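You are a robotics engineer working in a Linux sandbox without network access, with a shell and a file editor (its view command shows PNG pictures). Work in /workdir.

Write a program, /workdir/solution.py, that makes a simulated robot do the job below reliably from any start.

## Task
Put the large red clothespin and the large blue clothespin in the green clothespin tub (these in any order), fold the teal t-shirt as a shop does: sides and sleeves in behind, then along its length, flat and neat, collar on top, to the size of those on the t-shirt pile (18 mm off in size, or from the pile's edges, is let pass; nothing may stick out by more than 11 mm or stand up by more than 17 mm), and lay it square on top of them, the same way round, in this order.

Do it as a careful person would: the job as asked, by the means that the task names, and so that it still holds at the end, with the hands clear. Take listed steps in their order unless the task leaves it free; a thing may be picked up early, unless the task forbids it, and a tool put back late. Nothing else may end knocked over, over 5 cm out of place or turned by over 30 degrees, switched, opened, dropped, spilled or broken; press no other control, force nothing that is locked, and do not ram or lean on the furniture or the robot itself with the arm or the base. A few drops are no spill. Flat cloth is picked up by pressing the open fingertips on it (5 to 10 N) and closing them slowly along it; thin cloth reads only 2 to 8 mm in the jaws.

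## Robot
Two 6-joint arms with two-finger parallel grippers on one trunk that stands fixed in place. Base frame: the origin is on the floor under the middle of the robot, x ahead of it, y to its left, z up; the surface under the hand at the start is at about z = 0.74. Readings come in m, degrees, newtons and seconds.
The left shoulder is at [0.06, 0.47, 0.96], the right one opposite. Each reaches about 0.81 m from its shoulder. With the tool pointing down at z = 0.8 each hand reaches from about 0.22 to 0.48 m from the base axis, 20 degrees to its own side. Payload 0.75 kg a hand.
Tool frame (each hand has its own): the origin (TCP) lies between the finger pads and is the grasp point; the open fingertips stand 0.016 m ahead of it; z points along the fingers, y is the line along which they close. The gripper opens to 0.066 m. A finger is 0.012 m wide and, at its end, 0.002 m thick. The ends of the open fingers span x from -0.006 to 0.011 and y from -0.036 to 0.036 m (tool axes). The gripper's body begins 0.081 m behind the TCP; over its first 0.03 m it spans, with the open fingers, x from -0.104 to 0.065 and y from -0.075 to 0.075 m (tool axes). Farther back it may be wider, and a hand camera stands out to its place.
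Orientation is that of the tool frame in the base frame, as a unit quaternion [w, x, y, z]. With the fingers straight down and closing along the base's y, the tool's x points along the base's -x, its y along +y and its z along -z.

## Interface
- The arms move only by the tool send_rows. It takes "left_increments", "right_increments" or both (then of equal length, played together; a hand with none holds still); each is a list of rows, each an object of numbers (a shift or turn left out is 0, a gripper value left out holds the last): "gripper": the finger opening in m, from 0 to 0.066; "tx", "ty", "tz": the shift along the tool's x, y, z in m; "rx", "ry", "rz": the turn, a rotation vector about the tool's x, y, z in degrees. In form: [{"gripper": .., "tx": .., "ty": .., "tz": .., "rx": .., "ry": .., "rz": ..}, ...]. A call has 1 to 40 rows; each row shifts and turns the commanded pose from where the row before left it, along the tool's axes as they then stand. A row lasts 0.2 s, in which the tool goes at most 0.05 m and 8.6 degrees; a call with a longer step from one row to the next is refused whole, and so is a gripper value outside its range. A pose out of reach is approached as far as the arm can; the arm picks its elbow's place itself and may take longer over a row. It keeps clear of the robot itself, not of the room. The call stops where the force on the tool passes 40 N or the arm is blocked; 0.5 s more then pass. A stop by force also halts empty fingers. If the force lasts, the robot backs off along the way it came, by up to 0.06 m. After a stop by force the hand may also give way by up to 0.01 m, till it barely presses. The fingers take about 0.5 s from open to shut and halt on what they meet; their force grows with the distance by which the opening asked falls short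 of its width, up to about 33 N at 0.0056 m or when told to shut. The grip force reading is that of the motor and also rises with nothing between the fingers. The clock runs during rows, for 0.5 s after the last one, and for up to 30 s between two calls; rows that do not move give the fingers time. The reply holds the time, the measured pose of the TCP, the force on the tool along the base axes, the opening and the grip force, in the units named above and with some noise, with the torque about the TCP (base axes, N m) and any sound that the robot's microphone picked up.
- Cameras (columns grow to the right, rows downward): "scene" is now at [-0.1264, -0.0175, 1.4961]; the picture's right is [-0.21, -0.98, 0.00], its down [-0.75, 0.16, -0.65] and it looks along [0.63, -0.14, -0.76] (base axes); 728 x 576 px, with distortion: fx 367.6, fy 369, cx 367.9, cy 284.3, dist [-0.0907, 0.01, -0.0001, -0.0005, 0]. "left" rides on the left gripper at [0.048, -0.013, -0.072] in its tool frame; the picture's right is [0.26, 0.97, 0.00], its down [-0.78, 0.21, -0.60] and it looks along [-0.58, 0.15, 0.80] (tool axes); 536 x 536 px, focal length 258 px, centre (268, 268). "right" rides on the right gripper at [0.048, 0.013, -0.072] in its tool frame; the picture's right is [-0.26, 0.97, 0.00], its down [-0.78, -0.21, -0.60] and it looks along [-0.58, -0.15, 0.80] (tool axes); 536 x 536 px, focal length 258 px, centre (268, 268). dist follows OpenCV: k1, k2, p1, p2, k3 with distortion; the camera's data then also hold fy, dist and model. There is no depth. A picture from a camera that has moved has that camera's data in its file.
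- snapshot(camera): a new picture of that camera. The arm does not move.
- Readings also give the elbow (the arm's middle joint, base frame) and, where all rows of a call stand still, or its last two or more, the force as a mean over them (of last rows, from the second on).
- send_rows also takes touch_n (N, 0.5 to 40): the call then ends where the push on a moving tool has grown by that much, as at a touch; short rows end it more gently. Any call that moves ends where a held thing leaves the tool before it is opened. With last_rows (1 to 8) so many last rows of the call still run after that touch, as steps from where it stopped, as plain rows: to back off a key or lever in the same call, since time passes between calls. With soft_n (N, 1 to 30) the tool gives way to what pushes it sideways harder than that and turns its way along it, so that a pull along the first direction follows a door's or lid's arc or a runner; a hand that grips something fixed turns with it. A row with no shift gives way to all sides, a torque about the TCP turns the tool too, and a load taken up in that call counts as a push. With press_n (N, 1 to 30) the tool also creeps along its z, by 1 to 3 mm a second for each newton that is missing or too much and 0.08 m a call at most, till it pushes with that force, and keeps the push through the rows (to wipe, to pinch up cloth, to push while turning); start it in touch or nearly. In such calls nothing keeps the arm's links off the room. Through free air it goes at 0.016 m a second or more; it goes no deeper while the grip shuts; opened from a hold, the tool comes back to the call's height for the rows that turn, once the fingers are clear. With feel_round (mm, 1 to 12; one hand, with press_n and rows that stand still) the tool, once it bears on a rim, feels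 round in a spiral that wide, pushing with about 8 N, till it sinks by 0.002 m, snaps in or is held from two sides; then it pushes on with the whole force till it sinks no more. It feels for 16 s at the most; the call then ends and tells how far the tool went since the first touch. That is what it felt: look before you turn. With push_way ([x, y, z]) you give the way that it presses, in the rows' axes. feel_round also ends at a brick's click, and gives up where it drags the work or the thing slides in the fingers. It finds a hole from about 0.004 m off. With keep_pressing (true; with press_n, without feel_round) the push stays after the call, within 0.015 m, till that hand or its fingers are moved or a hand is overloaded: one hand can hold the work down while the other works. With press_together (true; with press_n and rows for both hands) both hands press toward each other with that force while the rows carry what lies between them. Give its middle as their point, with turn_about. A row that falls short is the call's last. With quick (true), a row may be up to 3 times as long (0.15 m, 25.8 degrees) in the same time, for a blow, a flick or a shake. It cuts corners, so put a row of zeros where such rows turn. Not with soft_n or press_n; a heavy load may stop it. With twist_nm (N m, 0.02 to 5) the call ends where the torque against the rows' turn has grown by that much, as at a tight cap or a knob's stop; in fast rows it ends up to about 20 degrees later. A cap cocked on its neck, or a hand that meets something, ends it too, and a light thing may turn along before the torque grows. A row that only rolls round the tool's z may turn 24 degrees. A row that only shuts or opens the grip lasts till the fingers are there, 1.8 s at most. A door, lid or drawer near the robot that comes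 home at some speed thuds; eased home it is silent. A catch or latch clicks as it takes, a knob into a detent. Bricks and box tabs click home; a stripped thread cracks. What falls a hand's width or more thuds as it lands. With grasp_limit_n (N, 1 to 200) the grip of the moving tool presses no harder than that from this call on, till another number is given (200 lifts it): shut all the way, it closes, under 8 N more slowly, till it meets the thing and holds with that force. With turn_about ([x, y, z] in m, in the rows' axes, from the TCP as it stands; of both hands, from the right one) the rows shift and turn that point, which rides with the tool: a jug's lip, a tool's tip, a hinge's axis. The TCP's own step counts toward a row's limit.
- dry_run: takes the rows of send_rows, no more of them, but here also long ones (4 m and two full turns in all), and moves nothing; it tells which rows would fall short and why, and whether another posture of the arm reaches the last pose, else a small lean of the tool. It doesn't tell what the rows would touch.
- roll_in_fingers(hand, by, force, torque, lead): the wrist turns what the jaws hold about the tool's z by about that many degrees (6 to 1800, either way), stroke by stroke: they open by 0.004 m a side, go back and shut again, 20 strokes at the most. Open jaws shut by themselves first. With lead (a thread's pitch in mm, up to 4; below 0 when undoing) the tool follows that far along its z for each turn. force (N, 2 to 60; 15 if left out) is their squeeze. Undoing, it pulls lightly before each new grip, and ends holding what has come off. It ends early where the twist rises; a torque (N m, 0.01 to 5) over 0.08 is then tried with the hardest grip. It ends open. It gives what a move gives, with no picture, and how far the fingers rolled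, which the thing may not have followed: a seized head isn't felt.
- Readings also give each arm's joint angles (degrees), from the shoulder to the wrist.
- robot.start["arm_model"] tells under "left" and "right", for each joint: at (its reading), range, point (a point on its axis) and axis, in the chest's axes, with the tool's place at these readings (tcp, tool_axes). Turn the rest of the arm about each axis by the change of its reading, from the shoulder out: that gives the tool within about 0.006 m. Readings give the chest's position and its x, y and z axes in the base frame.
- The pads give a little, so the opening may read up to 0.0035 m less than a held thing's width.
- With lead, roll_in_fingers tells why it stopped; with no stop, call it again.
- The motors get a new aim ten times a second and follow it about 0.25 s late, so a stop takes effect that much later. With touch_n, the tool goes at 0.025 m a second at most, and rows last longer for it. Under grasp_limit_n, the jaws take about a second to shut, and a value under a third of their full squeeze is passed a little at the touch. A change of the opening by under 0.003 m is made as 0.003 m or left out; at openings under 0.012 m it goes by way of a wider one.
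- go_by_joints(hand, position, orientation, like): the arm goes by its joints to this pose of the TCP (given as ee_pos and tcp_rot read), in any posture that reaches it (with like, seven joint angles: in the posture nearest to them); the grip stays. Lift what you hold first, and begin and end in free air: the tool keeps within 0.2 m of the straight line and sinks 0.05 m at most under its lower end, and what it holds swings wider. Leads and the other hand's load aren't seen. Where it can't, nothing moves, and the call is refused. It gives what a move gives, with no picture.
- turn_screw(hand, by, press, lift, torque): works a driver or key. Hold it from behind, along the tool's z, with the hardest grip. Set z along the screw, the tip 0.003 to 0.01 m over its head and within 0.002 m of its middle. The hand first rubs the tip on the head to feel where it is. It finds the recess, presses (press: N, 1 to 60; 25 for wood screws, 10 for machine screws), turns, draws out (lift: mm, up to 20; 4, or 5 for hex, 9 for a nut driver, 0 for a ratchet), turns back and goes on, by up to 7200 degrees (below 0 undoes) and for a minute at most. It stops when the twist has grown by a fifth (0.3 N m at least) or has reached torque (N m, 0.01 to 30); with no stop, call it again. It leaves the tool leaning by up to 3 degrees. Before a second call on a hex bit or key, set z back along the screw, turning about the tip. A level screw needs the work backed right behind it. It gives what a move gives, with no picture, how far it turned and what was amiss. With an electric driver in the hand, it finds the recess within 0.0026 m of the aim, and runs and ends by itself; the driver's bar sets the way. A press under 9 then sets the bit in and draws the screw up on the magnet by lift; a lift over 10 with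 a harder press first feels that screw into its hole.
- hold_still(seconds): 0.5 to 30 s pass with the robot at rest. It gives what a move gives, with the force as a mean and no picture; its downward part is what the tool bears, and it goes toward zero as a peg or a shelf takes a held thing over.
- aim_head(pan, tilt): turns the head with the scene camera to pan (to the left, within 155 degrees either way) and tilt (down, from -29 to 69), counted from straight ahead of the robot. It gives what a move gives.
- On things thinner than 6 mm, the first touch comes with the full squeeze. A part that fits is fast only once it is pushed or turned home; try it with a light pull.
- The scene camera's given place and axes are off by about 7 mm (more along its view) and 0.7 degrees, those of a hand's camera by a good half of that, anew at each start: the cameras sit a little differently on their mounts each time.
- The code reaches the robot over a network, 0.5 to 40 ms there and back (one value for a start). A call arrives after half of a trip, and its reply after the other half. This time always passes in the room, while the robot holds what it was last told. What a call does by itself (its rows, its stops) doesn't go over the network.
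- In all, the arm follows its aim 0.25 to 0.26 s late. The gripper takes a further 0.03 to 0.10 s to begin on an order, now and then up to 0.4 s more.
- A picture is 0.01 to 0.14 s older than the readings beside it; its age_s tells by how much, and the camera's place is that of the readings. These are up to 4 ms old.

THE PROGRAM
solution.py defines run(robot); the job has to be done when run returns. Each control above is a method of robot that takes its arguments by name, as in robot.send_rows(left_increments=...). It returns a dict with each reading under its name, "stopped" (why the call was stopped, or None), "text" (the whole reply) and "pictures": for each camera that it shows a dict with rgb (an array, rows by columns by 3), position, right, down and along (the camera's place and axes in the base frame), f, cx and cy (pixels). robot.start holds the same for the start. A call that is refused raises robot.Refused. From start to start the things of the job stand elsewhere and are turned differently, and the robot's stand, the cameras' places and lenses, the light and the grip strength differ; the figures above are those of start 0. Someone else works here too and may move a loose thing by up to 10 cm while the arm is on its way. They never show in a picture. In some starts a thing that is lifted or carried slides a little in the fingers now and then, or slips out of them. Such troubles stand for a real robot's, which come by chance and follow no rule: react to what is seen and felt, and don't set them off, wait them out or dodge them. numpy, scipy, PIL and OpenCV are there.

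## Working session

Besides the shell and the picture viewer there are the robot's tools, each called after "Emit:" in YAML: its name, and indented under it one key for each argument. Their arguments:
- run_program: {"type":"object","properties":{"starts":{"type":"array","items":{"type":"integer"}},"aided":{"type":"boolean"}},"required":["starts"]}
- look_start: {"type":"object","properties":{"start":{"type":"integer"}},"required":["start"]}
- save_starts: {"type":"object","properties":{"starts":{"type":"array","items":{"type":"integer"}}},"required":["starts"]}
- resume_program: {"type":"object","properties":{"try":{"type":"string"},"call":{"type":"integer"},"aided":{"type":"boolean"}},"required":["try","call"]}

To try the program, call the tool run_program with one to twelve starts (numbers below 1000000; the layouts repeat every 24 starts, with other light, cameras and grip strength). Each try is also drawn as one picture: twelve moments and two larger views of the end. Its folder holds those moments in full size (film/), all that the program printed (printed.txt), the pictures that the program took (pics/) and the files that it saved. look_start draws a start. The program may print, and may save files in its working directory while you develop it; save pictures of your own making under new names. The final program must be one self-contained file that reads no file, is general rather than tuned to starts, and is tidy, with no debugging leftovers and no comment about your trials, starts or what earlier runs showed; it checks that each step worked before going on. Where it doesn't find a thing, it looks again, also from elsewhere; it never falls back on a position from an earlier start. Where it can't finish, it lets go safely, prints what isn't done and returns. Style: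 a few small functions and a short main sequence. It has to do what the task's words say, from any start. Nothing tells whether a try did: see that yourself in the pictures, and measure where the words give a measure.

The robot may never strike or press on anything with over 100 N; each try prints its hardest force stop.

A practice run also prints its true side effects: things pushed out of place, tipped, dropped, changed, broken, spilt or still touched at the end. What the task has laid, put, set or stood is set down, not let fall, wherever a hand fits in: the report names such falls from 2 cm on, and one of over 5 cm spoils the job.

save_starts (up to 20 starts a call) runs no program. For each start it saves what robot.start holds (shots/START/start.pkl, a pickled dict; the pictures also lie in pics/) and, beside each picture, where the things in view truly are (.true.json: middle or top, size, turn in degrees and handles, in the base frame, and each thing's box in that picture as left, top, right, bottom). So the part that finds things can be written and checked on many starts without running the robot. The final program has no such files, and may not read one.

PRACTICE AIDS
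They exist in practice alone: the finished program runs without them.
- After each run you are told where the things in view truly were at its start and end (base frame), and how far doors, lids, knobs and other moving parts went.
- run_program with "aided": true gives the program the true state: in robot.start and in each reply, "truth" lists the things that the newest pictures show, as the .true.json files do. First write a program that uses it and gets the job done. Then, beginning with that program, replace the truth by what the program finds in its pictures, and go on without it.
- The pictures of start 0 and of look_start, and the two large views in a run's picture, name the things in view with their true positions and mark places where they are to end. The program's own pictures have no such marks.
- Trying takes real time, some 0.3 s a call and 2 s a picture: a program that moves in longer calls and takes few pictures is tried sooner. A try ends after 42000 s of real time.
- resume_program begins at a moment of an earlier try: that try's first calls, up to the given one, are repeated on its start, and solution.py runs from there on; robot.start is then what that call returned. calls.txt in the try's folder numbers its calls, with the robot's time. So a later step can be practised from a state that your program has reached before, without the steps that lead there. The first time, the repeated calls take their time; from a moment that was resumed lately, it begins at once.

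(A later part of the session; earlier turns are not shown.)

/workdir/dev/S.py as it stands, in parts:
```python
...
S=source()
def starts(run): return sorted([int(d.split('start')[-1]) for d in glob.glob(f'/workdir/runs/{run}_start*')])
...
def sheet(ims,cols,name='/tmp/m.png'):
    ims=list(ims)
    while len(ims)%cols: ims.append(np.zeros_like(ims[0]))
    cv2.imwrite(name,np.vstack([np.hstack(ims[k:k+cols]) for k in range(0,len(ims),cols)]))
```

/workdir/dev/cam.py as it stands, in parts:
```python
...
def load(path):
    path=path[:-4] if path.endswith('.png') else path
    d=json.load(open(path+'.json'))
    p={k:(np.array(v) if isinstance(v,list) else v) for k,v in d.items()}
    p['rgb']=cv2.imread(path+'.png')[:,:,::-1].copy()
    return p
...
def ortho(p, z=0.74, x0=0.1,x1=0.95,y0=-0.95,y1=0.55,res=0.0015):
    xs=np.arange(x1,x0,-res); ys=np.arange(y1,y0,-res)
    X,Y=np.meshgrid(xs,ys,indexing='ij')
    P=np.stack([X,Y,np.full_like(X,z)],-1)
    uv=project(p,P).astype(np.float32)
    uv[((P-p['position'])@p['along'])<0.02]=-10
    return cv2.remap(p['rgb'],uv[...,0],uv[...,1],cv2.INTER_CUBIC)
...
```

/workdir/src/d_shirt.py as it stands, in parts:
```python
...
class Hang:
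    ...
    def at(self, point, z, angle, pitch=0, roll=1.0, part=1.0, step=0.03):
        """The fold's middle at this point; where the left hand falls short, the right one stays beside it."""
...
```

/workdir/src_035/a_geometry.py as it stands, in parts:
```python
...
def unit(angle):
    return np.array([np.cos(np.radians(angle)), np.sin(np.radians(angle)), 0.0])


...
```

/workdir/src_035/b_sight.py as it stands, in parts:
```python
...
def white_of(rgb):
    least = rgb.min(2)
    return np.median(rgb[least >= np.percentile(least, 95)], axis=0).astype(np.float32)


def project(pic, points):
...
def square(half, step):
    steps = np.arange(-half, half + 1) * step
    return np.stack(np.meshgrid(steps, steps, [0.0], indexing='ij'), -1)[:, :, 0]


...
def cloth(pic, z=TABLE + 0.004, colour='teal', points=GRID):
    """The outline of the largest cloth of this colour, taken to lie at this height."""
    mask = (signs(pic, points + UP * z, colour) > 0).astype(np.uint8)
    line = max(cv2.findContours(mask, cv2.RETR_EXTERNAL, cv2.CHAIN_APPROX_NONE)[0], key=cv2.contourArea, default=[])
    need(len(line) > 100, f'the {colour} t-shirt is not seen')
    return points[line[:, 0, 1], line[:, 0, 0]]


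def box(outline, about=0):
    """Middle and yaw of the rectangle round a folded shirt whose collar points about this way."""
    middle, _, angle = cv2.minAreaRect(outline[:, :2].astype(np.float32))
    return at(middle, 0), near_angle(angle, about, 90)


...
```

```bash
cd /workdir; cat src/c_arms.py; cat dev/S.py; cat dev/b.sh; ls dev
```

```text
# ---------------------------------------------------------------- the arms

def leg(poses, opening=None, step=0.045, rows=1):
    """A straight move of hands to their poses; hands that are only named stay where they are."""
    return poses if isinstance(poses, dict) else dict.fromkeys(poses), opening, step, rows


def rows_needed(start, goal, step):
    way = np.linspace(start, goal, 5)
    turn = 4 * max(np.degrees((rot(a).inv() * rot(b)).magnitude()) for a, b in zip(way, way[1:]))
    return int(np.ceil(max(np.linalg.norm((goal - start)[:3]) / step, turn / 8)))


def row(start, goal):
    back = rot(start).inv()
    numbers = *back.apply((goal - start)[:3]), *(back * rot(goal)).as_rotvec(degrees=True)
    return dict(zip(('tx', 'ty', 'tz', 'rx', 'ry', 'rz'), map(float, numbers)))


class Arms:
    """The robot, with the poses that it was last told and what is known of its cameras' errors."""

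    def __init__(self, robot):
        self.robot, self.reading, self.errors = robot, robot.start, []
        self.aim = {h: self.pose(h) for h in HANDS}
        pictures = robot.start['pictures']
        self.white = {camera: white_of(pic['rgb']) for camera, pic in pictures.items()}
        self.mount = {h: mount_error(pictures[h], self.pose(h), self.width(h)) for h in HANDS}

    def pose(self, hand):
        turn = Rot.from_quat(np.roll(self.reading[hand + '_tcp_rot'], -1))
        return pose_from(hand, self.reading[hand + '_ee_pos'], turn)

    def width(self, hand):
        return min(self.reading[hand + '_grip_width'], 0.066)

    def holds(self, hand):
        return 0.0008 < self.width(hand) < 0.02

    def look(self, camera='scene'):
        pic = {**self.robot.snapshot(camera=camera)['pictures'][camera], 'camera': camera, 'white': self.white[camera]}
        if camera == 'scene':
            error = np.median(self.errors[-7:] or [np.zeros(3)], axis=0)
        else:
            error = self.mount[camera] @ [pic['right'], pic['down'], pic['along']]
        return {**pic, 'error': error, 'position': pic['position'] + error}

    def learn(self, pic, off):
        """Notes that a hand found a thing so far from where the picture showed it."""
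        if pic['camera'] == 'scene' and np.linalg.norm(off) < 0.035:
            self.errors.append(pic['error'] + off)

    def play(self, *legs):
        """Plays the legs one after the other; a leg that is out of reach is followed as far as it goes."""
        rows = {h: [] for h in HANDS if any(h in poses for poses, *_ in legs)}
        widths, ends_at = {h: self.width(h) for h in rows}, [0]
        for poses, opening, step, count in legs:
            goals = {h: self.aim[h] if poses.get(h) is None else poses[h] for h in rows}
            count = max(count, *(rows_needed(self.aim[h], goals[h], step) for h in rows))
            for h in rows:
                way = np.linspace(self.aim[h], goals[h], count + 1)
                rows[h] += map(row, way, way[1:])
                if h in poses and opening is not None and abs(opening - widths[h]) > 0.001:
                    for one, width in zip(rows[h][-count:], np.linspace(widths[h], opening, count + 1)[1:]):
                        one['gripper'] = widths[h] = float(width)
            self.aim.update(goals)
            ends_at.append(ends_at[-1] + count)
        for first in range(0, ends_at[-1], 40):
            try:
                self.reading = self.robot.send_rows(**{h + '_increments': rows[h][first:first + 40] for h in rows})
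            except self.robot.Refused as refusal:
                self.reading = {**self.reading, 'stopped': f'refused: {refusal}'}
            short = re.search(r'out of reach.*?row (\d+)', self.reading['text'])
            if short or self.reading['stopped']:
                self.aim.update({h: self.pose(h) for h in rows})
                need(not self.reading['stopped'], self.reading['stopped'])
                played = np.searchsorted(ends_at, first + int(short[1]))
                return self.play(leg(list(legs[played - 1][0]), legs[played - 1][1]), *legs[played:])


def raised(poses, by):
    return {h: moved(h, pose, UP * by) for h, pose in poses.items()}


def park(arms, hands=HANDS):
    arms.play(leg(raised({h: arms.aim[h] for h in hands}, 0.07)),
              leg({h: pose_at([0.33, 0.5 * SIDE[h], 1.0], 0) for h in hands}))


def let_go(arms, opening=0.035, hands=HANDS):
    arms.play(leg({h: shifted(arms.aim[h], UP * 0.003) for h in hands}, opening, rows=2))
    park(arms, hands)


def dangle(arms, hand, *way):
    """Leads the cloth that hangs from one hand through these points."""
    yaw = near_angle(arms.aim[hand][3], -40 * SIDE[hand], 360)
    arms.play(*(leg({hand: reach(hand, point, yaw, 20)}, rows=2) for point in way))


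def lower_in_heap(arms, hand):
    y = 0.14 + 0.04 * SIDE[hand]
    dangle(arms, hand, [0.44, 0.05, 1.0], [0.45, y, 1.25], [0.45, y, 1.25], [0.45, y, 0.8])


def put_down(arms):
    """After a miss: lowers whatever is still held, lets go and clears the view."""
    holding = [h for h in HANDS if arms.holds(h)]
    with suppress(Miss):
        if len(holding) == 1 and arms.aim[holding[0]][2] > 0.87:
            let_go(arms, hands=[OTHER[holding[0]]])
            lower_in_heap(arms, holding[0])
        if holding:
            arms.play(leg({h: moved(h, arms.aim[h], UP * min(0, 0.765 - arms.aim[h][2])) for h in holding}, step=0.02))
    with suppress(Miss):
        let_go(arms)


def attempt(arms, tries, step, *args):
    for tries_left in reversed(range(tries)):
        try:
            return step(arms, *args)
        except Miss:
            put_down(arms)
            if not tries_left:
                raise


def search(arms, what, see):
    """A picture and what is made out in it; the hands' cameras look from above where the head's fails."""
    for camera, point in LOOKOUTS:
        if point:
            arms.play(leg({camera: reach(camera, at(point, 1.08), 0)}, 0.066))
        pic = arms.look(camera)
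        if point:
            park(arms, [camera])
        with suppress(Miss):
            seen = see(pic)
            if seen is not None:
                return pic, seen
    raise Miss(f'{what} is not seen')


# ---------------------------------------------------------------- clothespins and tub

def find(arms, colour, site):
    what = 'the tub' if colour == 'green' else f'the {colour} clothespin'
    return search(arms, what, lambda pic: locate(pic, colour, GRID[:, GRID[0, :, 1] < site.left]))


def take(arms, pose, lift, thinnest):
    poses = {'left': shifted(pose, at(arms.aim['left'] - arms.pose('left'), 0) * 0.5)}
    arms.play(leg(raised(poses, 0.03)), leg(poses, step=0.015), leg(['left'], 0.0), leg(raised(poses, lift), step=0.03))
    need(thinnest < arms.width('left') < 0.022, 'the grip is empty')


def take_pin(arms, site, colour):
    """Comes down on a clothespin, looking at it again from two heights, and lifts it."""
    def on_pin(middle, yaw):
        return reach('left', at(middle, 0.757), near_angle(yaw, radial('left', middle)))

    pic, seen = find(arms, colour, site)
    pin = seen
    for height in (0.09, 0.035):
        poses = {'left': on_pin(*pin)}
        arms.play(leg(raised(poses, 0.09), 0.045), leg(raised(poses, height)))
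        pin = locate(arms.look('left'), colour, pin[0] + square(90, CELL))
        need(pin, f'the {colour} clothespin is not where it was seen')
    arms.learn(pic, pin[0] - seen[0])
    take(arms, on_pin(*pin), 0.075, 0.01)


def over_tub(arms, site, tub, pose_for, opening=None):
    """Brings the left hand over the tub and follows it if it has been moved meanwhile."""
    arms.play(leg(raised({'left': pose_for(*tub)}, 0.07), opening))
    for _ in range(4):
        before, tub = tub, locate(arms.look(), 'green', tub[0] + square(100, CELL), 0.3)
        if tub is None:
            arms.play(leg({'left': reach('left', [0.32, site.left - 0.08, 0.85])}))
            tub = find(arms, 'green', site)[1]
        arms.play(leg(raised({'left': pose_for(*tub)}, 0.07)))
        if apart(before[0], tub[0]) < 0.025 and abs(near_angle(before[1] - tub[1], 0)) < 15:
            return tub
    raise Miss('the tub is not where it was seen')


def stow_pin(arms, site, colour, aside):
    def in_lane(middle, yaw):
        yaw = near_angle(yaw, radial('left', middle))
        pose = reach('left', at(middle + unit(yaw + 90) * aside, 0.759), yaw)
        return moved('left', pose, at(pose[4:], 0) * 0.0002)

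    pic, tub = find(arms, 'green', site)
    if in_tub(pic, tub, colour):
        return
    take_pin(arms, site, colour)
    tub = over_tub(arms, site, tub, in_lane)
    need(arms.holds('left'), f'the {colour} clothespin slipped out')
    poses = {'left': shifted(in_lane(*tub), at(arms.aim['left'] - arms.pose('left'), 0) * 0.5)}
    arms.play(leg(raised(poses, 0.06)), leg(poses, step=0.02), leg(['left'], rows=3), leg(['left'], 0.025, rows=2),
              leg(raised(poses, 0.09)))
    need(in_tub(arms.look('left'), tub, colour), f'the {colour} clothespin is not in the tub')
    park(arms, ['left'])


def carry_tub(arms, site, goal):
    """Carries the tub by its nearer long wall, just clear of the table."""
    def on_wall(middle, yaw):
        way = radial('left', (middle + goal) / 2)
        wall = middle - unit(near_angle(yaw + 90, way)) * 0.048
        pose = moved('left', reach('left', at(wall, 0.777), near_angle(yaw, way)), goal - middle)
        return shifted(pose, middle - goal)

    tub = over_tub(arms, site, find(arms, 'green', site)[1], on_wall, 0.05)
    take(arms, on_wall(*tub), 0.015, 0.0008)
    poses = {'left': shifted(on_wall(*tub), goal - tub[0])}
    arms.play(leg(raised(poses, 0.015), step=0.03), leg(poses))
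    let_go(arms, hands=['left'])
    need(apart(find(arms, 'green', site)[1][0], goal) < 0.035, 'the tub is not where it should be')
import sys,re,glob,os,types; sys.path.insert(0,'/workdir/dev')
from view import *
def source(d='src'):
    S=types.ModuleType('S'); exec(''.join(open(f'/workdir/{d}/{f}.py').read() for f in ('a_geometry','b_sight','c_arms','d_shirt')),S.__dict__); return S
S=source()
def starts(run): return sorted([int(d.split('start')[-1]) for d in glob.glob(f'/workdir/runs/{run}_start*')])
def logs(*runs):
    for run in runs:
        for s in starts(run):
            d=f'/workdir/runs/{run}_start{s}'
            if os.path.exists(d+'/log.txt'): yield run,s,d,open(d+'/log.txt').read()
def sheet(ims,cols,name='/tmp/m.png'):
    ims=list(ims)
    while len(ims)%cols: ims.append(np.zeros_like(ims[0]))
    cv2.imwrite(name,np.vstack([np.hstack(ims[k:k+cols]) for k in range(0,len(ims),cols)]))
#!/bin/sh
cd /workdir && python3 dev/mk.py src/a_geometry.py src/b_sight.py src/c_arms.py src/d_shirt.py dev/hooks.py "$@" && python3 -c "import solution"
S.py
b.sh
cam.py
chain.py
crop.py
e.py
e014.py
e015.py
e016.py
e017.py
e018.py
e019.py
ed.py
fake.py
hooks.py
lay.py
lib0.py
lib1.py
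lib2.py
lib3.py
lib4.py
mk.py
mont.py
pk.py
pk2.py
t.py
trailview.py
true.py
truthof.py
view.py
x.py
x025.py
x026.py
x027.py
x028.py
x029.py
x030.py
x031.py
x032.py
x033.py
```

View /workdir/runs/035_start207/film.png

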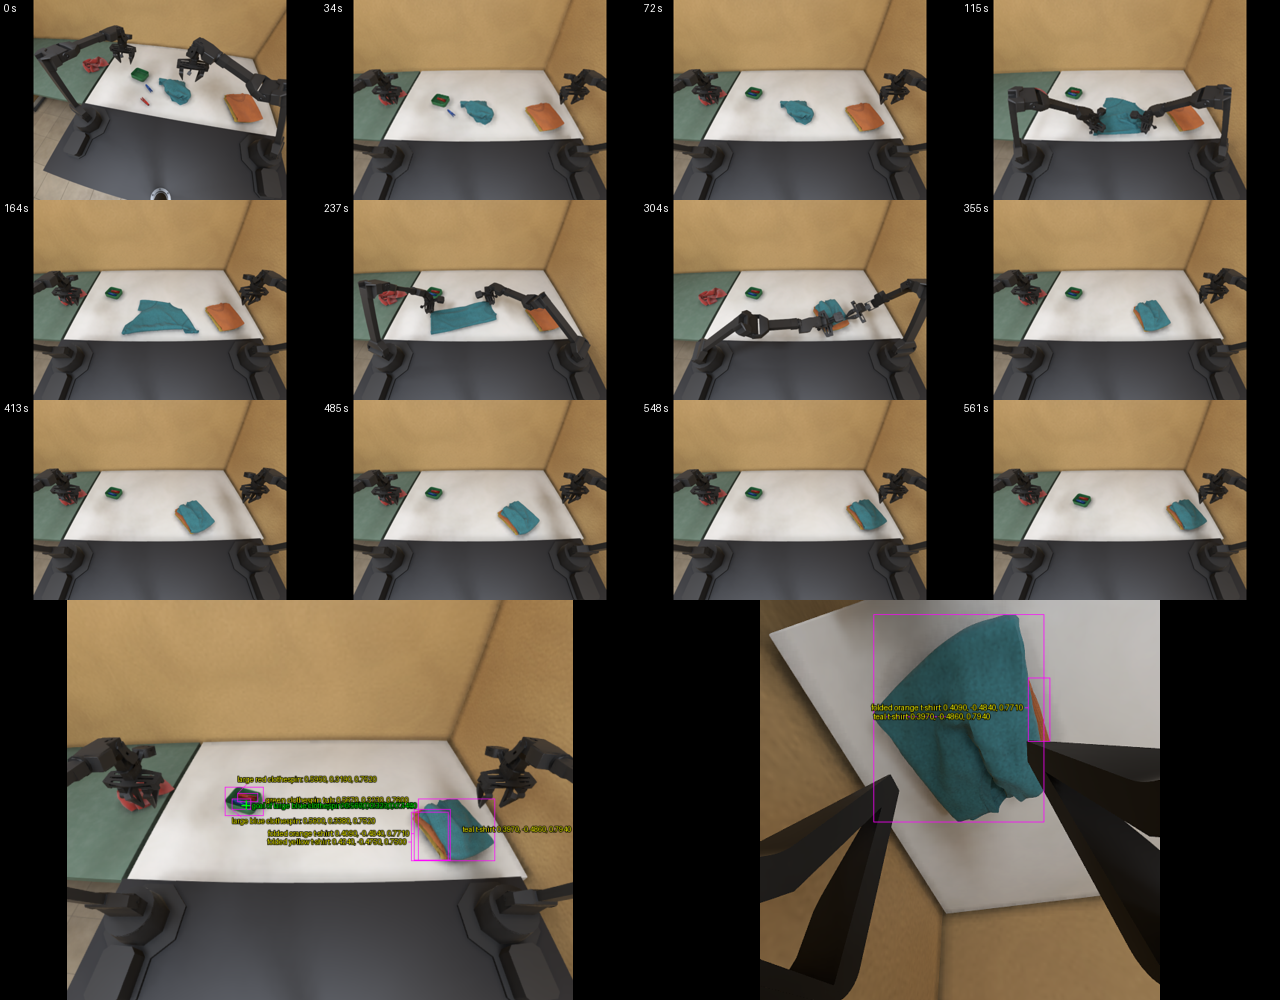

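```bash
cd /workdir/runs/035_start207; cat printed.txt; ls pics/*.png | sed 's/pics\///;s/.png//' | tr '\n' ' '; echo; sed -n '165,290p' calls.txt | cut -c1-200; cat /workdir/dev/view.py; cat /workdir/dev/hooks.py
```

```text
Not done: the t-shirt (the fingers caught no cloth)
000_left 000_right 000_scene 003_scene 005_scene 007_scene 008_scene 011_left 013_left 017_scene 020_left 023_scene 024_scene 026_left 029_left 032_scene 035_left 038_scene 039_scene 042_scene 049_scene 050_scene 052_left 057_scene 059_right 066_scene 068_left 069_right 076_scene 078_left 082_scene 084_right 092_scene 094_left 100_scene 102_left 103_right 109_scene 111_left 112_right 118_scene 120_left 121_right 128_scene 130_left 131_right 137_scene 140_scene 142_scene 146_scene 149_scene 151_left 152_right 159_scene 162_scene 165_scene 168_scene 169_left 170_right 172_left 173_right 183_right 185_scene 188_scene 190_left 198_scene 200_left 208_scene 210_left 220_scene 222_left 230_scene 232_left 240_scene 242_left 252_scene 254_left 262_scene 264_left 272_scene 274_left 287_scene 290_scene 292_scene 293_scene 295_scene 301_scene 
165 361.8 s send_rows
166 361.8 s snapshot
167 363.7 s send_rows
168 364.8 s send_rows
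169 367.2 s send_rows
170 368.3 s send_rows
171 370.4 s send_rows
172 371.3 s send_rows
173 375.2 s send_rows
174 375.2 s snapshot
175 379.3 s send_rows
176 379.3 s snapshot
177 381.3 s send_rows
178 382.4 s send_rows
179 384.5 s send_rows
180 385.7 s send_rows
181 387.9 s send_rows
182 389.5 s send_rows
183 393.4 s send_rows
184 393.4 s snapshot
185 397.5 s send_rows
186 397.5 s snapshot
187 399.4 s send_rows
188 400.6 s send_rows
189 402.7 s send_rows
190 403.8 s send_rows
191 405.9 s send_rows
192 406.8 s send_rows
193 410.9 s send_rows
194 411.8 s send_rows
195 413.1 s send_rows
196 413.2 s snapshot
197 417.2 s send_rows
198 417.2 s snapshot
199 419.2 s send_rows
200 420.3 s send_rows
201 422.4 s send_rows
202 423.5 s send_rows
203 425.7 s send_rows
204 426.6 s send_rows
205 430.5 s send_rows
206 430.5 s snapshot
207 434.6 s send_rows
208 434.6 s snapshot
209 436.5 s send_rows
210 437.6 s send_rows
211 439.8 s send_rows
212 440.9 s send_rows
213 443.0 s send_rows
214 443.9 s send_rows
215 447.8 s send_rows
216 447.8 s snapshot
217 451.9 s send_rows
218 451.9 s snapshot
219 453.9 s send_rows
220 455.1 s send_rows
221 457.2 s send_rows
222 458.3 s send_rows
223 460.4 s send_rows
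224 461.3 s send_rows
225 465.2 s send_rows
226 466.2 s send_rows
227 467.5 s send_rows
228 467.5 s snapshot
229 471.6 s send_rows
230 471.6 s snapshot
231 473.5 s send_rows
232 474.7 s send_rows
233 476.9 s send_rows
234 478.0 s send_rows
235 480.1 s send_rows
236 481.0 s send_rows
237 484.9 s send_rows
238 484.9 s snapshot
239 489.0 s send_rows
240 489.0 s snapshot
241 490.9 s send_rows
242 492.1 s send_rows
243 494.2 s send_rows
244 495.3 s send_rows
245 497.4 s send_rows
246 498.3 s send_rows
247 502.2 s send_rows
248 502.3 s snapshot
249 506.3 s send_rows
250 506.3 s snapshot
251 508.3 s send_rows
252 509.4 s send_rows
253 511.5 s send_rows
254 512.6 s send_rows
255 514.7 s send_rows
256 515.6 s send_rows
257 519.8 s send_rows
258 520.7 s send_rows
259 522.0 s send_rows
260 530.3 s send_rows
261 533.6 s send_rows
262 533.6 s snapshot
263 542.3 s send_rows
264 544.9 s send_rows
265 544.9 s snapshot
266 547.5 s send_rows
267 547.5 s snapshot
268 547.5 s snapshot
269 551.9 s send_rows
270 551.9 s snapshot
271 552.8 s send_rows
272 555.3 s send_rows
273 557.0 s send_rows
274 558.0 s send_rows
275 560.9 s send_rows
276 560.9 s snapshot
"""view.py run starts tags [x0 x1 y0 y1 res z]: top views of tagged pictures, one row a start"""
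import sys, glob, os; sys.path.insert(0,'/workdir/dev')
from cam import *
def tagged(d,t):
    f=f'{d}/tag_{t}.npz'
    if not os.path.exists(f): return None
    return {k:(v if v.ndim else float(v)) for k,v in np.load(f).items()}
def panel(d,t,box):
    x0,x1,y0,y1,res,z=box; raw=t.startswith('@'); p=tagged(d,t.lstrip('@'))
    H,W=len(np.arange(x1,x0,-res)),len(np.arange(y1,y0,-res))
    if p is None: return np.zeros((H,W,3),np.uint8)
    if raw:
        im=p['rgb']
        if im.shape[1]>600: im=im[20:450,150:650]
        im=cv2.resize(im,(W,H),interpolation=cv2.INTER_AREA)
    else:
        im=ortho(p,z,x0,x1,y0,y1,res)
        for x in np.arange(-1,1.01,0.1):
            r=int(round((x1-x)/res)); c=int(round((y1-x)/res))
            if 0<=r<H: im[r,::6]=(255,0,255)
            if 0<=c<W: im[::6,c]=(255,0,255)
    im=im.copy(); cv2.putText(im,d.split('start')[-1]+' '+t,(3,13),0,0.45,(0,0,0),1,cv2.LINE_AA)
    return im[:,:,::-1]
if __name__=='__main__':
    run=sys.argv[1]; starts=sys.argv[2].split(','); tags=sys.argv[3].split(',')
    box=[0.2,0.8,-0.33,0.33,0.0025,0.745]; cols=int(os.environ.get('COLS',0))
    for k,v in enumerate(sys.argv[4:]): box[k]=float(v)
    if starts==['all']: starts=sorted([d.split('start')[-1] for d in glob.glob(f'/workdir/runs/{run}_start*')],key=int)
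    ims=[panel(f'/workdir/runs/{run}_start{s}',t,box) for s in starts for t in tags]
    cols=cols or len(tags)
    while len(ims)%cols: ims.append(np.zeros_like(ims[0]))
    cv2.imwrite('/tmp/m.png',np.vstack([np.hstack(ims[k:k+cols]) for k in range(0,len(ims),cols)]))

# ================================================================ development hooks
import sys, time
LAYOUT = {(0.553, 0.215): 0, (0.531, 0.215): 1, (0.615, 0.159): 2, (0.46, 0.087): 3, (0.554, 0.218): 4, (0.544, 0.256): 5, (0.586, 0.096): 6, (0.534, 0.153): 7, (0.541, 0.194): 8, (0.449, 0.037): 9, (0.465, 0.265): 10, (0.522, 0.044): 11, (0.604, 0.17): 12, (0.545, 0.276): 13, (0.592, 0.271): 14, (0.564, 0.336): 15, (0.532, 0.129): 16, (0.576, 0.312): 17, (0.461, 0.0): 18, (0.631, 0.127): 19, (0.571, 0.119): 20, (0.639, 0.137): 21, (0.577, 0.123): 22, (0.463, 0.253): 23}
DEV = type('Dev', (), dict(n=0, t0=time.time(), truth=None, tags={}, arms=None, layout=None, pile={}))

def log(*a):
    with open('log.txt', 'a') as f: f.write(' '.join(str(np.round(x, 3)) if isinstance(x, (np.ndarray, float)) else str(x) for x in a) + '\n')

class Spy:
    def __init__(s, robot): s.robot, s.start, s.Refused = robot, robot.start, robot.Refused
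    def __getattr__(s, name):
        def call(**kw):
            r = getattr(s.robot, name)(**kw); DEV.n += 1
            for t in r.get('truth', []):
                if 'teal' in t['name']: DEV.truth = t
                if 'folded' in t['name']: DEV.pile[t['name'].split()[1]] = t
            if name == 'send_rows':
                A = DEV.arms; A.reading = r
                for h in HANDS:
                    if h + '_increments' in kw:
                        p = A.pose(h)
                        log(f"#{DEV.n} t={r['t']} r={time.time()-DEV.t0:.0f} {h[0]} {np.round(p[:3],3)} {np.round(p[3:]).astype(int)} err={np.round((p-A.aim[h])[:3]*1000).astype(int)} F={r[h+'_wrist_force']} w={A.width(h)}")
                x = ' | '.join(l for l in r['text'].split('\n') if not l.startswith(('left_', 'right_', 'chest', 'head', 'stops so far', 'left joints', 'right joints', 't:')))
                if x: log('   !!', x[:220])
            return r
        return call

_look, _init = Arms.look, Arms.__init__
def _new_init(s, robot):
    DEV.arms = s; _init(s, robot)
def _new_look(s, camera='scene', tag=None):
    pic = _look(s, camera)
    if tag is None:
        f = sys._getframe(1)
        while f.f_code.co_name in ('hover', 'pinch', 'wrapped', '<genexpr>', 'search'): f = f.f_back
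        name = f.f_code.co_name.replace('_', '') + ('' if camera == 'scene' else camera[0].upper())
        DEV.tags[name] = DEV.tags.get(name, -1) + 1; tag = f'{name}{DEV.tags[name]}'
    t = DEV.truth
    log(f"#{DEV.n} snap {camera} {tag}", *([f"own={t['own_corners']} neck={t['neck']} open={t['lies_open']} top={t['top_z']}", t.get('corners') if tag.startswith('end') else ''] if t and camera == 'scene' else []), pic['error'] if camera == 'scene' else '')
    if camera == 'scene' and DEV.pile and not tag.startswith(('find', 'overtub', 'layout', 'spread', 'take', 'foldsides')):
        log('   PILE', tag, {k: [b for a, b in v.items() if a not in ('name', 'box', 'size')] for k, v in DEV.pile.items()})
    np.savez_compressed(f'tag_{tag}.npz', **{k: np.array(v) for k, v in pic.items() if k in ('white', 'rgb', 'position', 'right', 'down', 'along', 'f', 'fy', 'cx', 'cy', 'dist')})
    return pic
Arms.look, Arms.__init__ = _new_look, _new_init

def brief(x):
    if isinstance(x, np.ndarray): return np.round(x, 3).tolist() if x.size < 7 else '[..]'
    if isinstance(x, (float, np.floating)): return round(float(x), 3)
    if isinstance(x, dict): return 'pic' if 'rgb' in x else {k: brief(v) for k, v in x.items()}
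    if isinstance(x, (tuple, list)): return [brief(v) for v in x]
    if isinstance(x, Arms): return 'A'
    if isinstance(x, Site): return 'S'
    if hasattr(x, '__name__'): return x.__name__
    return brief(vars(x)) if hasattr(x, '__dict__') else x

def trace(name, enter=True):
    f = globals()[name]
    def wrapped(*a, **k):
        if enter: log('>>', name, brief(a[1:]))
        try: r = f(*a, **k)
        except Miss as m:
            log('MISS', name, m); raise
        if r is not None or not enter: log('<<', name, brief(r))
        return r
    wrapped.__name__ = name; globals()[name] = wrapped

def start_tracing():
    for n in 'stow_pin carry_tub spread turn_over lay_by_hem draw_left lay_by_side fold_sides take_middle lay_on_pile push_pile put_down pinch pull_off put_pile_back'.split(): trace(n)
    for n in 'locate in_tub offset hem_angle fold_lines front_rib box strip_of table_edges tips_aside'.split(): trace(n, False)

_run = run
def run(robot):
    T = {t['name']: t for t in robot.start.get('truth', [])}
    if 'peg tub' in T: DEV.layout = LAYOUT.get(tuple(T['peg tub']['top'][:2]))
    if 'experiment' in globals(): experiment()
    start_tracing()
    _run(Spy(robot))
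```

```bash
cd /workdir; cat dev/cam.py; cat runs/035_start207/pics/185_scene.json | head -c 900; cat > dev/U.py <<'E'
"""helpers for unhooked runs"""
import sys,glob,os,json; sys.path.insert(0,'/workdir/dev')
from S import *
from PIL import Image
def names(d): return sorted(os.path.basename(f)[:-4] for f in glob.glob(d+'/pics/*.png'))
def P(d,n):
    j=json.load(open(f'{d}/pics/{n}.json'))
    p={k:(np.array(v) if isinstance(v,list) else v) for k,v in j.items()}
    p['rgb']=np.array(Image.open(f'{d}/pics/{n}.png').convert('RGB'))
    cam=n.split('_')[1]; p['camera']=cam
    p['white']=S.white_of(np.array(Image.open(f'{d}/pics/000_{cam}.png').convert('RGB')))
    return p
def label(im,t):
    im=np.ascontiguousarray(im[:,:,::-1]); cv2.putText(im,t,(3,13),0,0.45,(255,255,255),2,cv2.LINE_AA); cv2.putText(im,t,(3,13),0,0.45,(0,0,0),1,cv2.LINE_AA); return im
E
```

```text
import json, cv2, numpy as np
def load(path):
    path=path[:-4] if path.endswith('.png') else path
    d=json.load(open(path+'.json'))
    p={k:(np.array(v) if isinstance(v,list) else v) for k,v in d.items()}
    p['rgb']=cv2.imread(path+'.png')[:,:,::-1].copy()
    return p
def project(p, X):
    d=np.asarray(X,float)-p['position']
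    z=d@p['along']; x=(d@p['right'])/z; y=(d@p['down'])/z
    k=p.get('dist',np.zeros(5)); r2=x*x+y*y; s=1+k[0]*r2+k[1]*r2*r2+k[4]*r2**3
    xd=x*s+2*k[2]*x*y+k[3]*(r2+2*x*x); yd=y*s+k[2]*(r2+2*y*y)+2*k[3]*x*y
    return np.stack([p['cx']+p['f']*xd,p['cy']+p.get('fy',p['f'])*yd],-1)
def ortho(p, z=0.74, x0=0.1,x1=0.95,y0=-0.95,y1=0.55,res=0.0015):
    xs=np.arange(x1,x0,-res); ys=np.arange(y1,y0,-res)
    X,Y=np.meshgrid(xs,ys,indexing='ij')
    P=np.stack([X,Y,np.full_like(X,z)],-1)
    uv=project(p,P).astype(np.float32)
    uv[((P-p['position'])@p['along'])<0.02]=-10
    return cv2.remap(p['rgb'],uv[...,0],uv[...,1],cv2.INTER_CUBIC)
def grid(im,x1=0.95,y1=0.55,res=0.0015):
    im=im.copy()
    for x in np.arange(-1,1.01,0.1):
        r=int(round((x1-x)/res)); c=int(round((y1-x)/res))
        if 0<=r<im.shape[0]: im[r,::4]=(255,0,255); cv2.putText(im,f'{x:.1f}',(2,r-2),0,0.4,(255,0,255),1)
        if 0<=c<im.shape[1]: im[::4,c]=(255,0,255); cv2.putText(im,f'{x:.1f}',(c+2,12),0,0.4,(255,0,255),1)
    return im
{"position": [-0.1209, 0.0001, 1.5018], "right": [0.0012, -1.0, 0.0], "down": [-0.7196, -0.0009, -0.6944], "along": [0.6944, 0.0008, -0.7196], "f": 352.1, "cx": 367.9, "cy": 284.3, "fy": 353.4, "dist": [-0.0907, 0.01, -0.0001, -0.0005, 0], "model": "radial", "age_s": 0.044}
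```

```bash
cd /workdir/dev; cat > /tmp/a.py <<'E'
from U import *
d='/workdir/runs/035_start207'
ims=[]
for n in '137_scene 140_scene 142_scene 146_scene 149_scene 159_scene 162_scene 165_scene 168_scene 185_scene 188_scene 198_scene 208_scene 220_scene'.split():
    p=P(d,n); ims.append(label(ortho(p,0.78,0.2,0.7,-0.45,0.45 if n<'150' else 0.05,0.002 ) if n>'150' else cv2.resize(ortho(p,0.745,0.1,0.9,-0.35,0.45,0.002),(250,250)),n))
for n in '183_right 190_left 200_left 210_left 151_left 152_right'.split():
    ims.append(label(cv2.resize(P(d,n)['rgb'],(250,250),interpolation=cv2.INTER_AREA),n))
sheet([cv2.resize(i,(300,300)) for i in ims],5)
E
PYTHONPATH=. python3 /tmp/a.py
```

```text
Traceback (most recent call last):
  File "/tmp/a.py", line 1, in <module>
    from U import *
  File "/workdir/dev/U.py", line 3, in <module>
    from S import *
  File "/workdir/dev/S.py", line 2, in <module>
    from view import *
  File "/workdir/dev/view.py", line 3, in <module>
    from cam import *
  File "/workdir/dev/cam.py", line 1, in <module>
    import json, cv2, numpy as np
ModuleNotFoundError: No module named 'cv2'
```

```bash
cd /workdir/dev; echo $PYTHONPATH; PYTHONPATH=.:$PYTHONPATH python3 /tmp/a.py
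```

```text
(no output)
```

View /tmp/m.png

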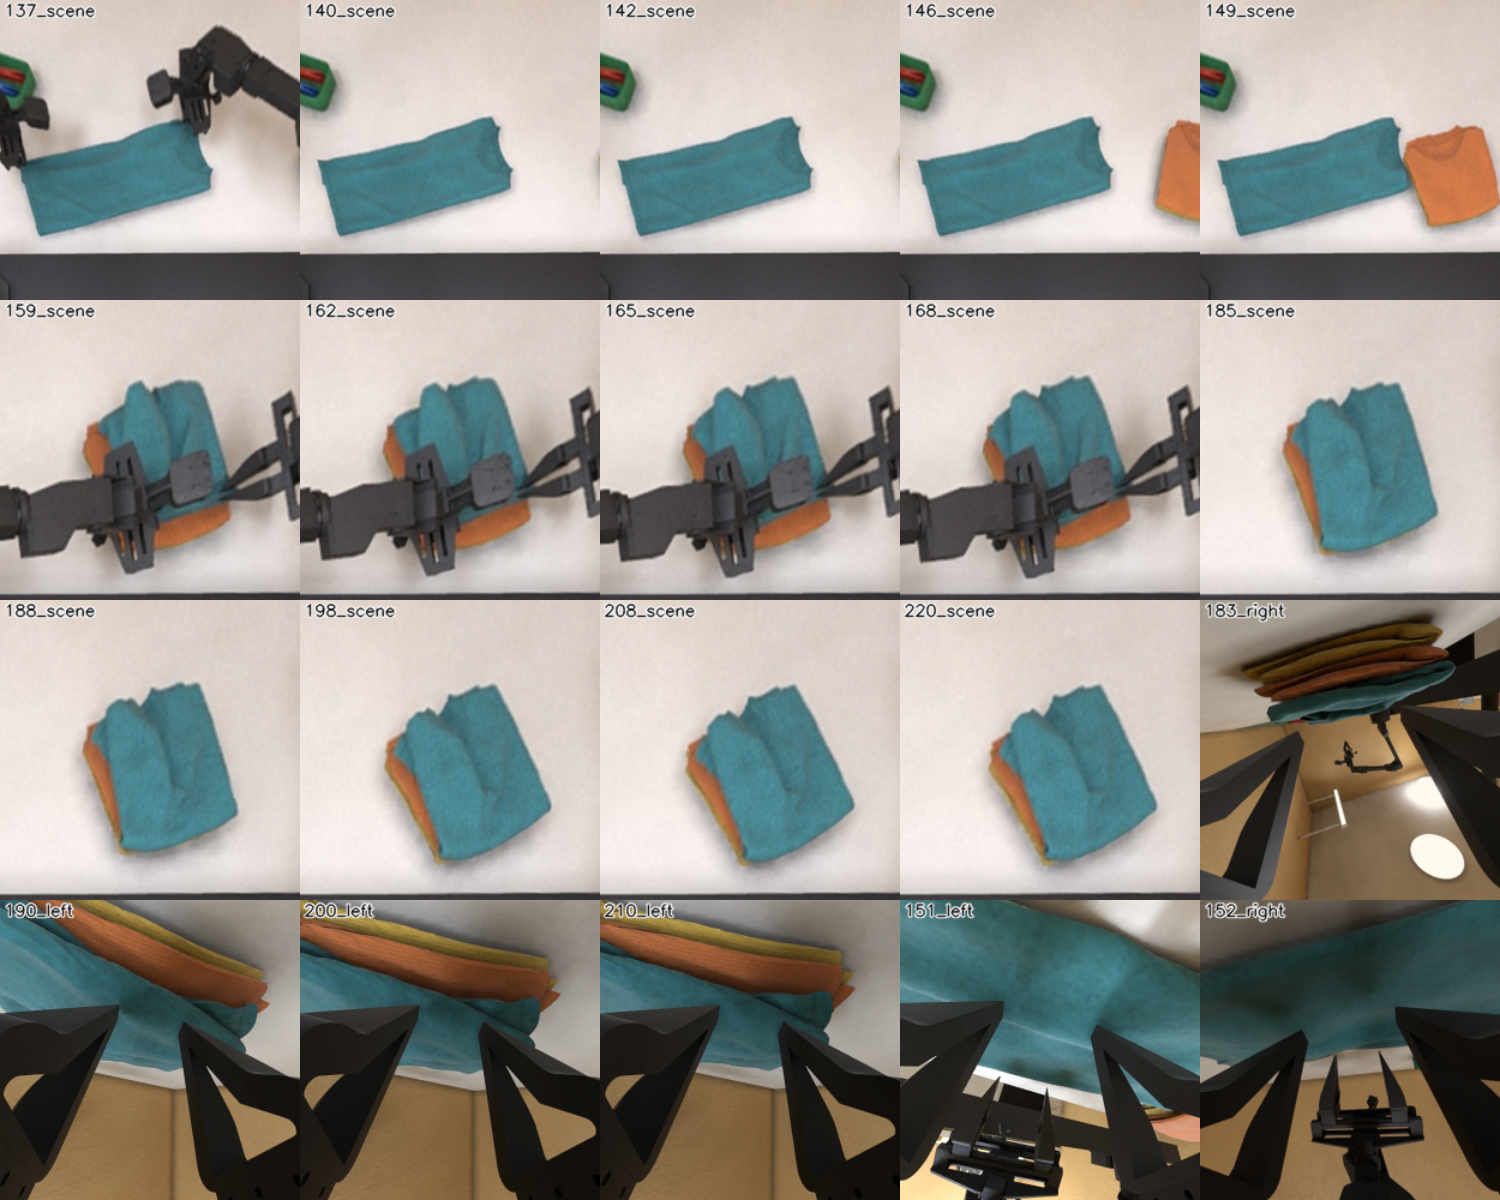

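```bash
cd /workdir/dev; cat pk2.py; cat > fin.py <<'E'
"""fin.py RUN: final packets (top view at the check, side view) of unhooked runs"""
from U import *
run=sys.argv[1]; ims=[]
sel=[int(a) for a in sys.argv[2:]] or starts(run)
for s in sel:
    d=f'/workdir/runs/{run}_start{s}'; ns=names(d)
    i=max(k for k,n in enumerate(ns) if n.endswith('right'))
    side,chk=P(d,ns[i]),P(d,ns[i+1])
    o=S.cloth(chk,S.PILE_TOP+0.014); m,yaw=S.box(o,17)
    cells=S.square(160,0.001)[::-1,::-1]
    pts=S.at(m,S.PILE_TOP+0.014)+cells[...,:1]*S.unit(yaw)+cells[...,1:2]*S.unit(yaw+90)
    uv=S.project(chk,pts).astype(np.float32)
    top=cv2.remap(chk['rgb'],uv[...,0],uv[...,1],cv2.INTER_CUBIC)
    top=np.clip(top*1.25,0,255).astype(np.uint8)
    cv2.rectangle(top,(160-107,160-122),(160+107,160+122),(255,0,255),1)
    ims.append(label(cv2.resize(top,(375,375)),f'{s} {ns[i+1]}'))
    im=side['rgb'][::-1,::-1][200:536,0:536]
    ims.append(label(cv2.resize(np.clip(im*1.4,0,255).astype(np.uint8),(375,375)),f'{s} {ns[i]}'))
sheet(ims,4)
E
python3 fin.py 035 200 201 202 203 204 205
```

```text
"""pk2.py run…: all packets (end1, end2, …) in the pile's frame"""
from S import *
res=float(os.environ.get('RES',0.00075)); half=int(0.165/res); ims=[]
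for run,s,d,L in logs(*sys.argv[1:]):
    for m in re.finditer(r'snap scene (end\d)(.*)',L):
        c,yaw=eval(re.findall(r'<< box (.*)',L[:m.start()])[-1]); top=re.search(r'top=(\S+)',m[2])
        g=S.square(half,res); pts=S.at(c,0.795)-g[...,:1]*S.unit(yaw)-g[...,1:2]*S.unit(yaw+90)
        im=np.clip(S.view_of(tagged(d,m[1]),pts)*250,0,255).astype(np.uint8)[:,:,::-1].copy()
        a,b=int(0.122/res),int(0.1075/res)
        for y in (-a,a): im[half+y,half-b:half+b:4]=(255,0,255)
        for x in (-b,b): im[half-a:half+a:4,half+x]=(255,0,255)
        cv2.putText(im,f'{s} ({s%24}) {m[1]} {top and top[1]}',(2,13),0,0.45,(0,0,200),1,cv2.LINE_AA); ims.append(im)
sheet(ims,4)
```

View /tmp/m.png

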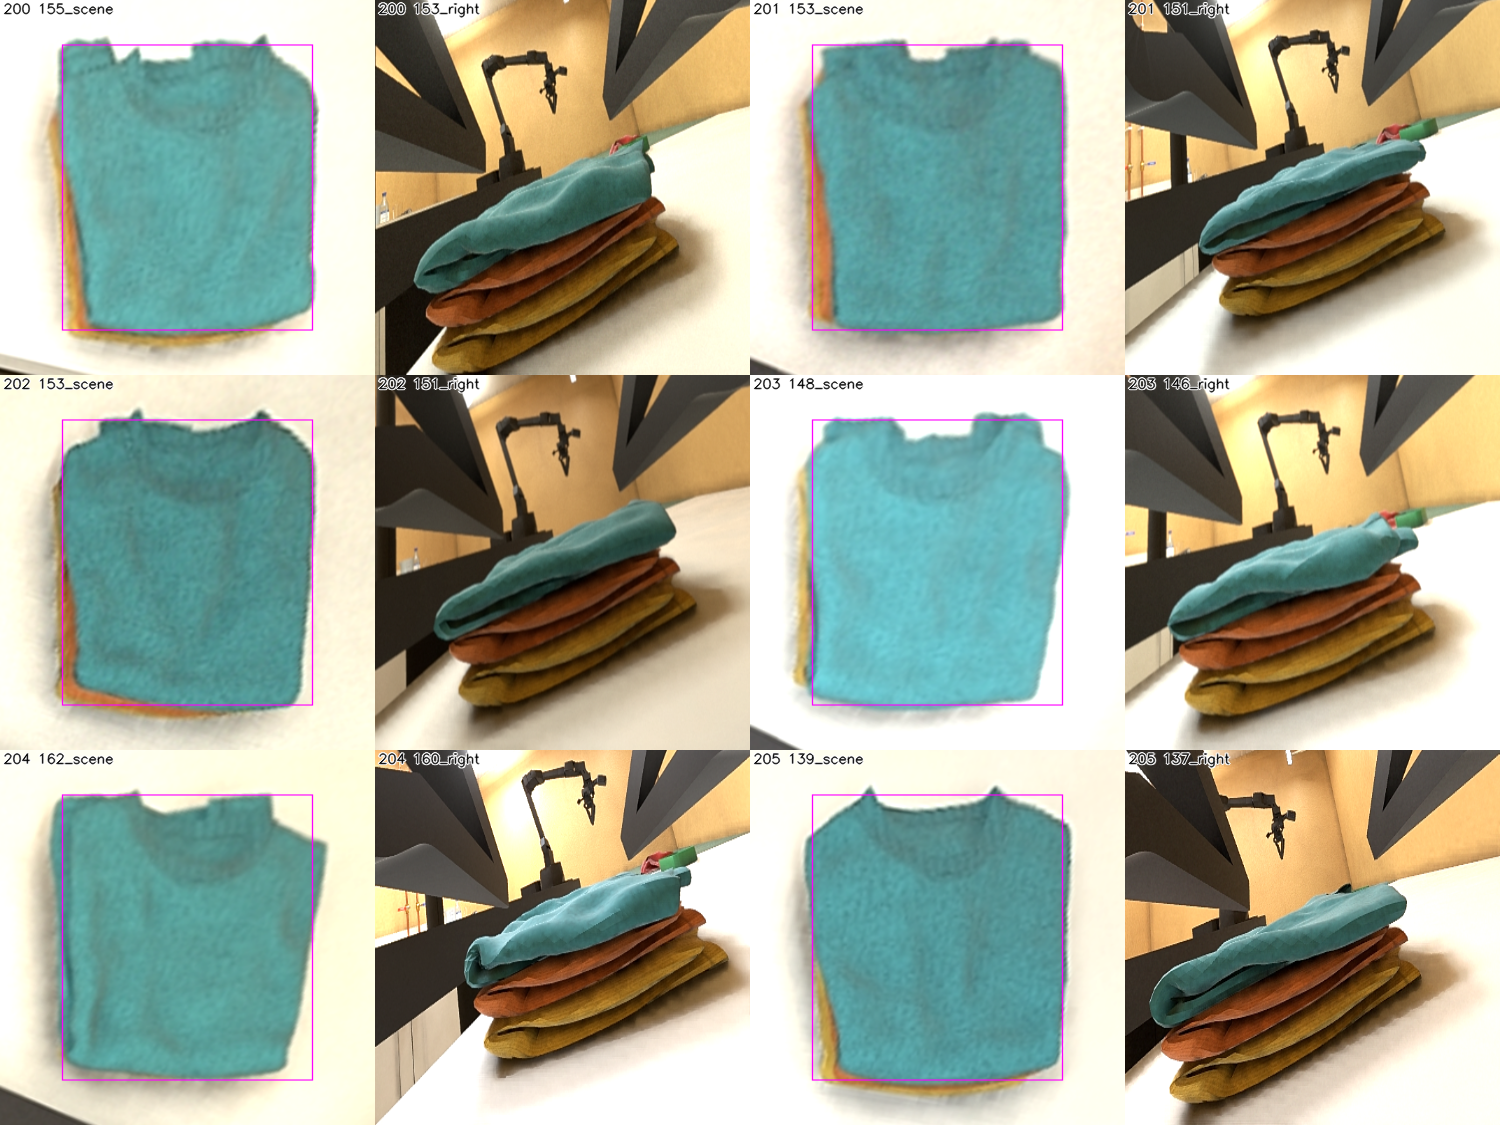

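```bash
cd /workdir/dev; python3 fin.py 035 206 208 209 210 211
```

```text
(no output)
```

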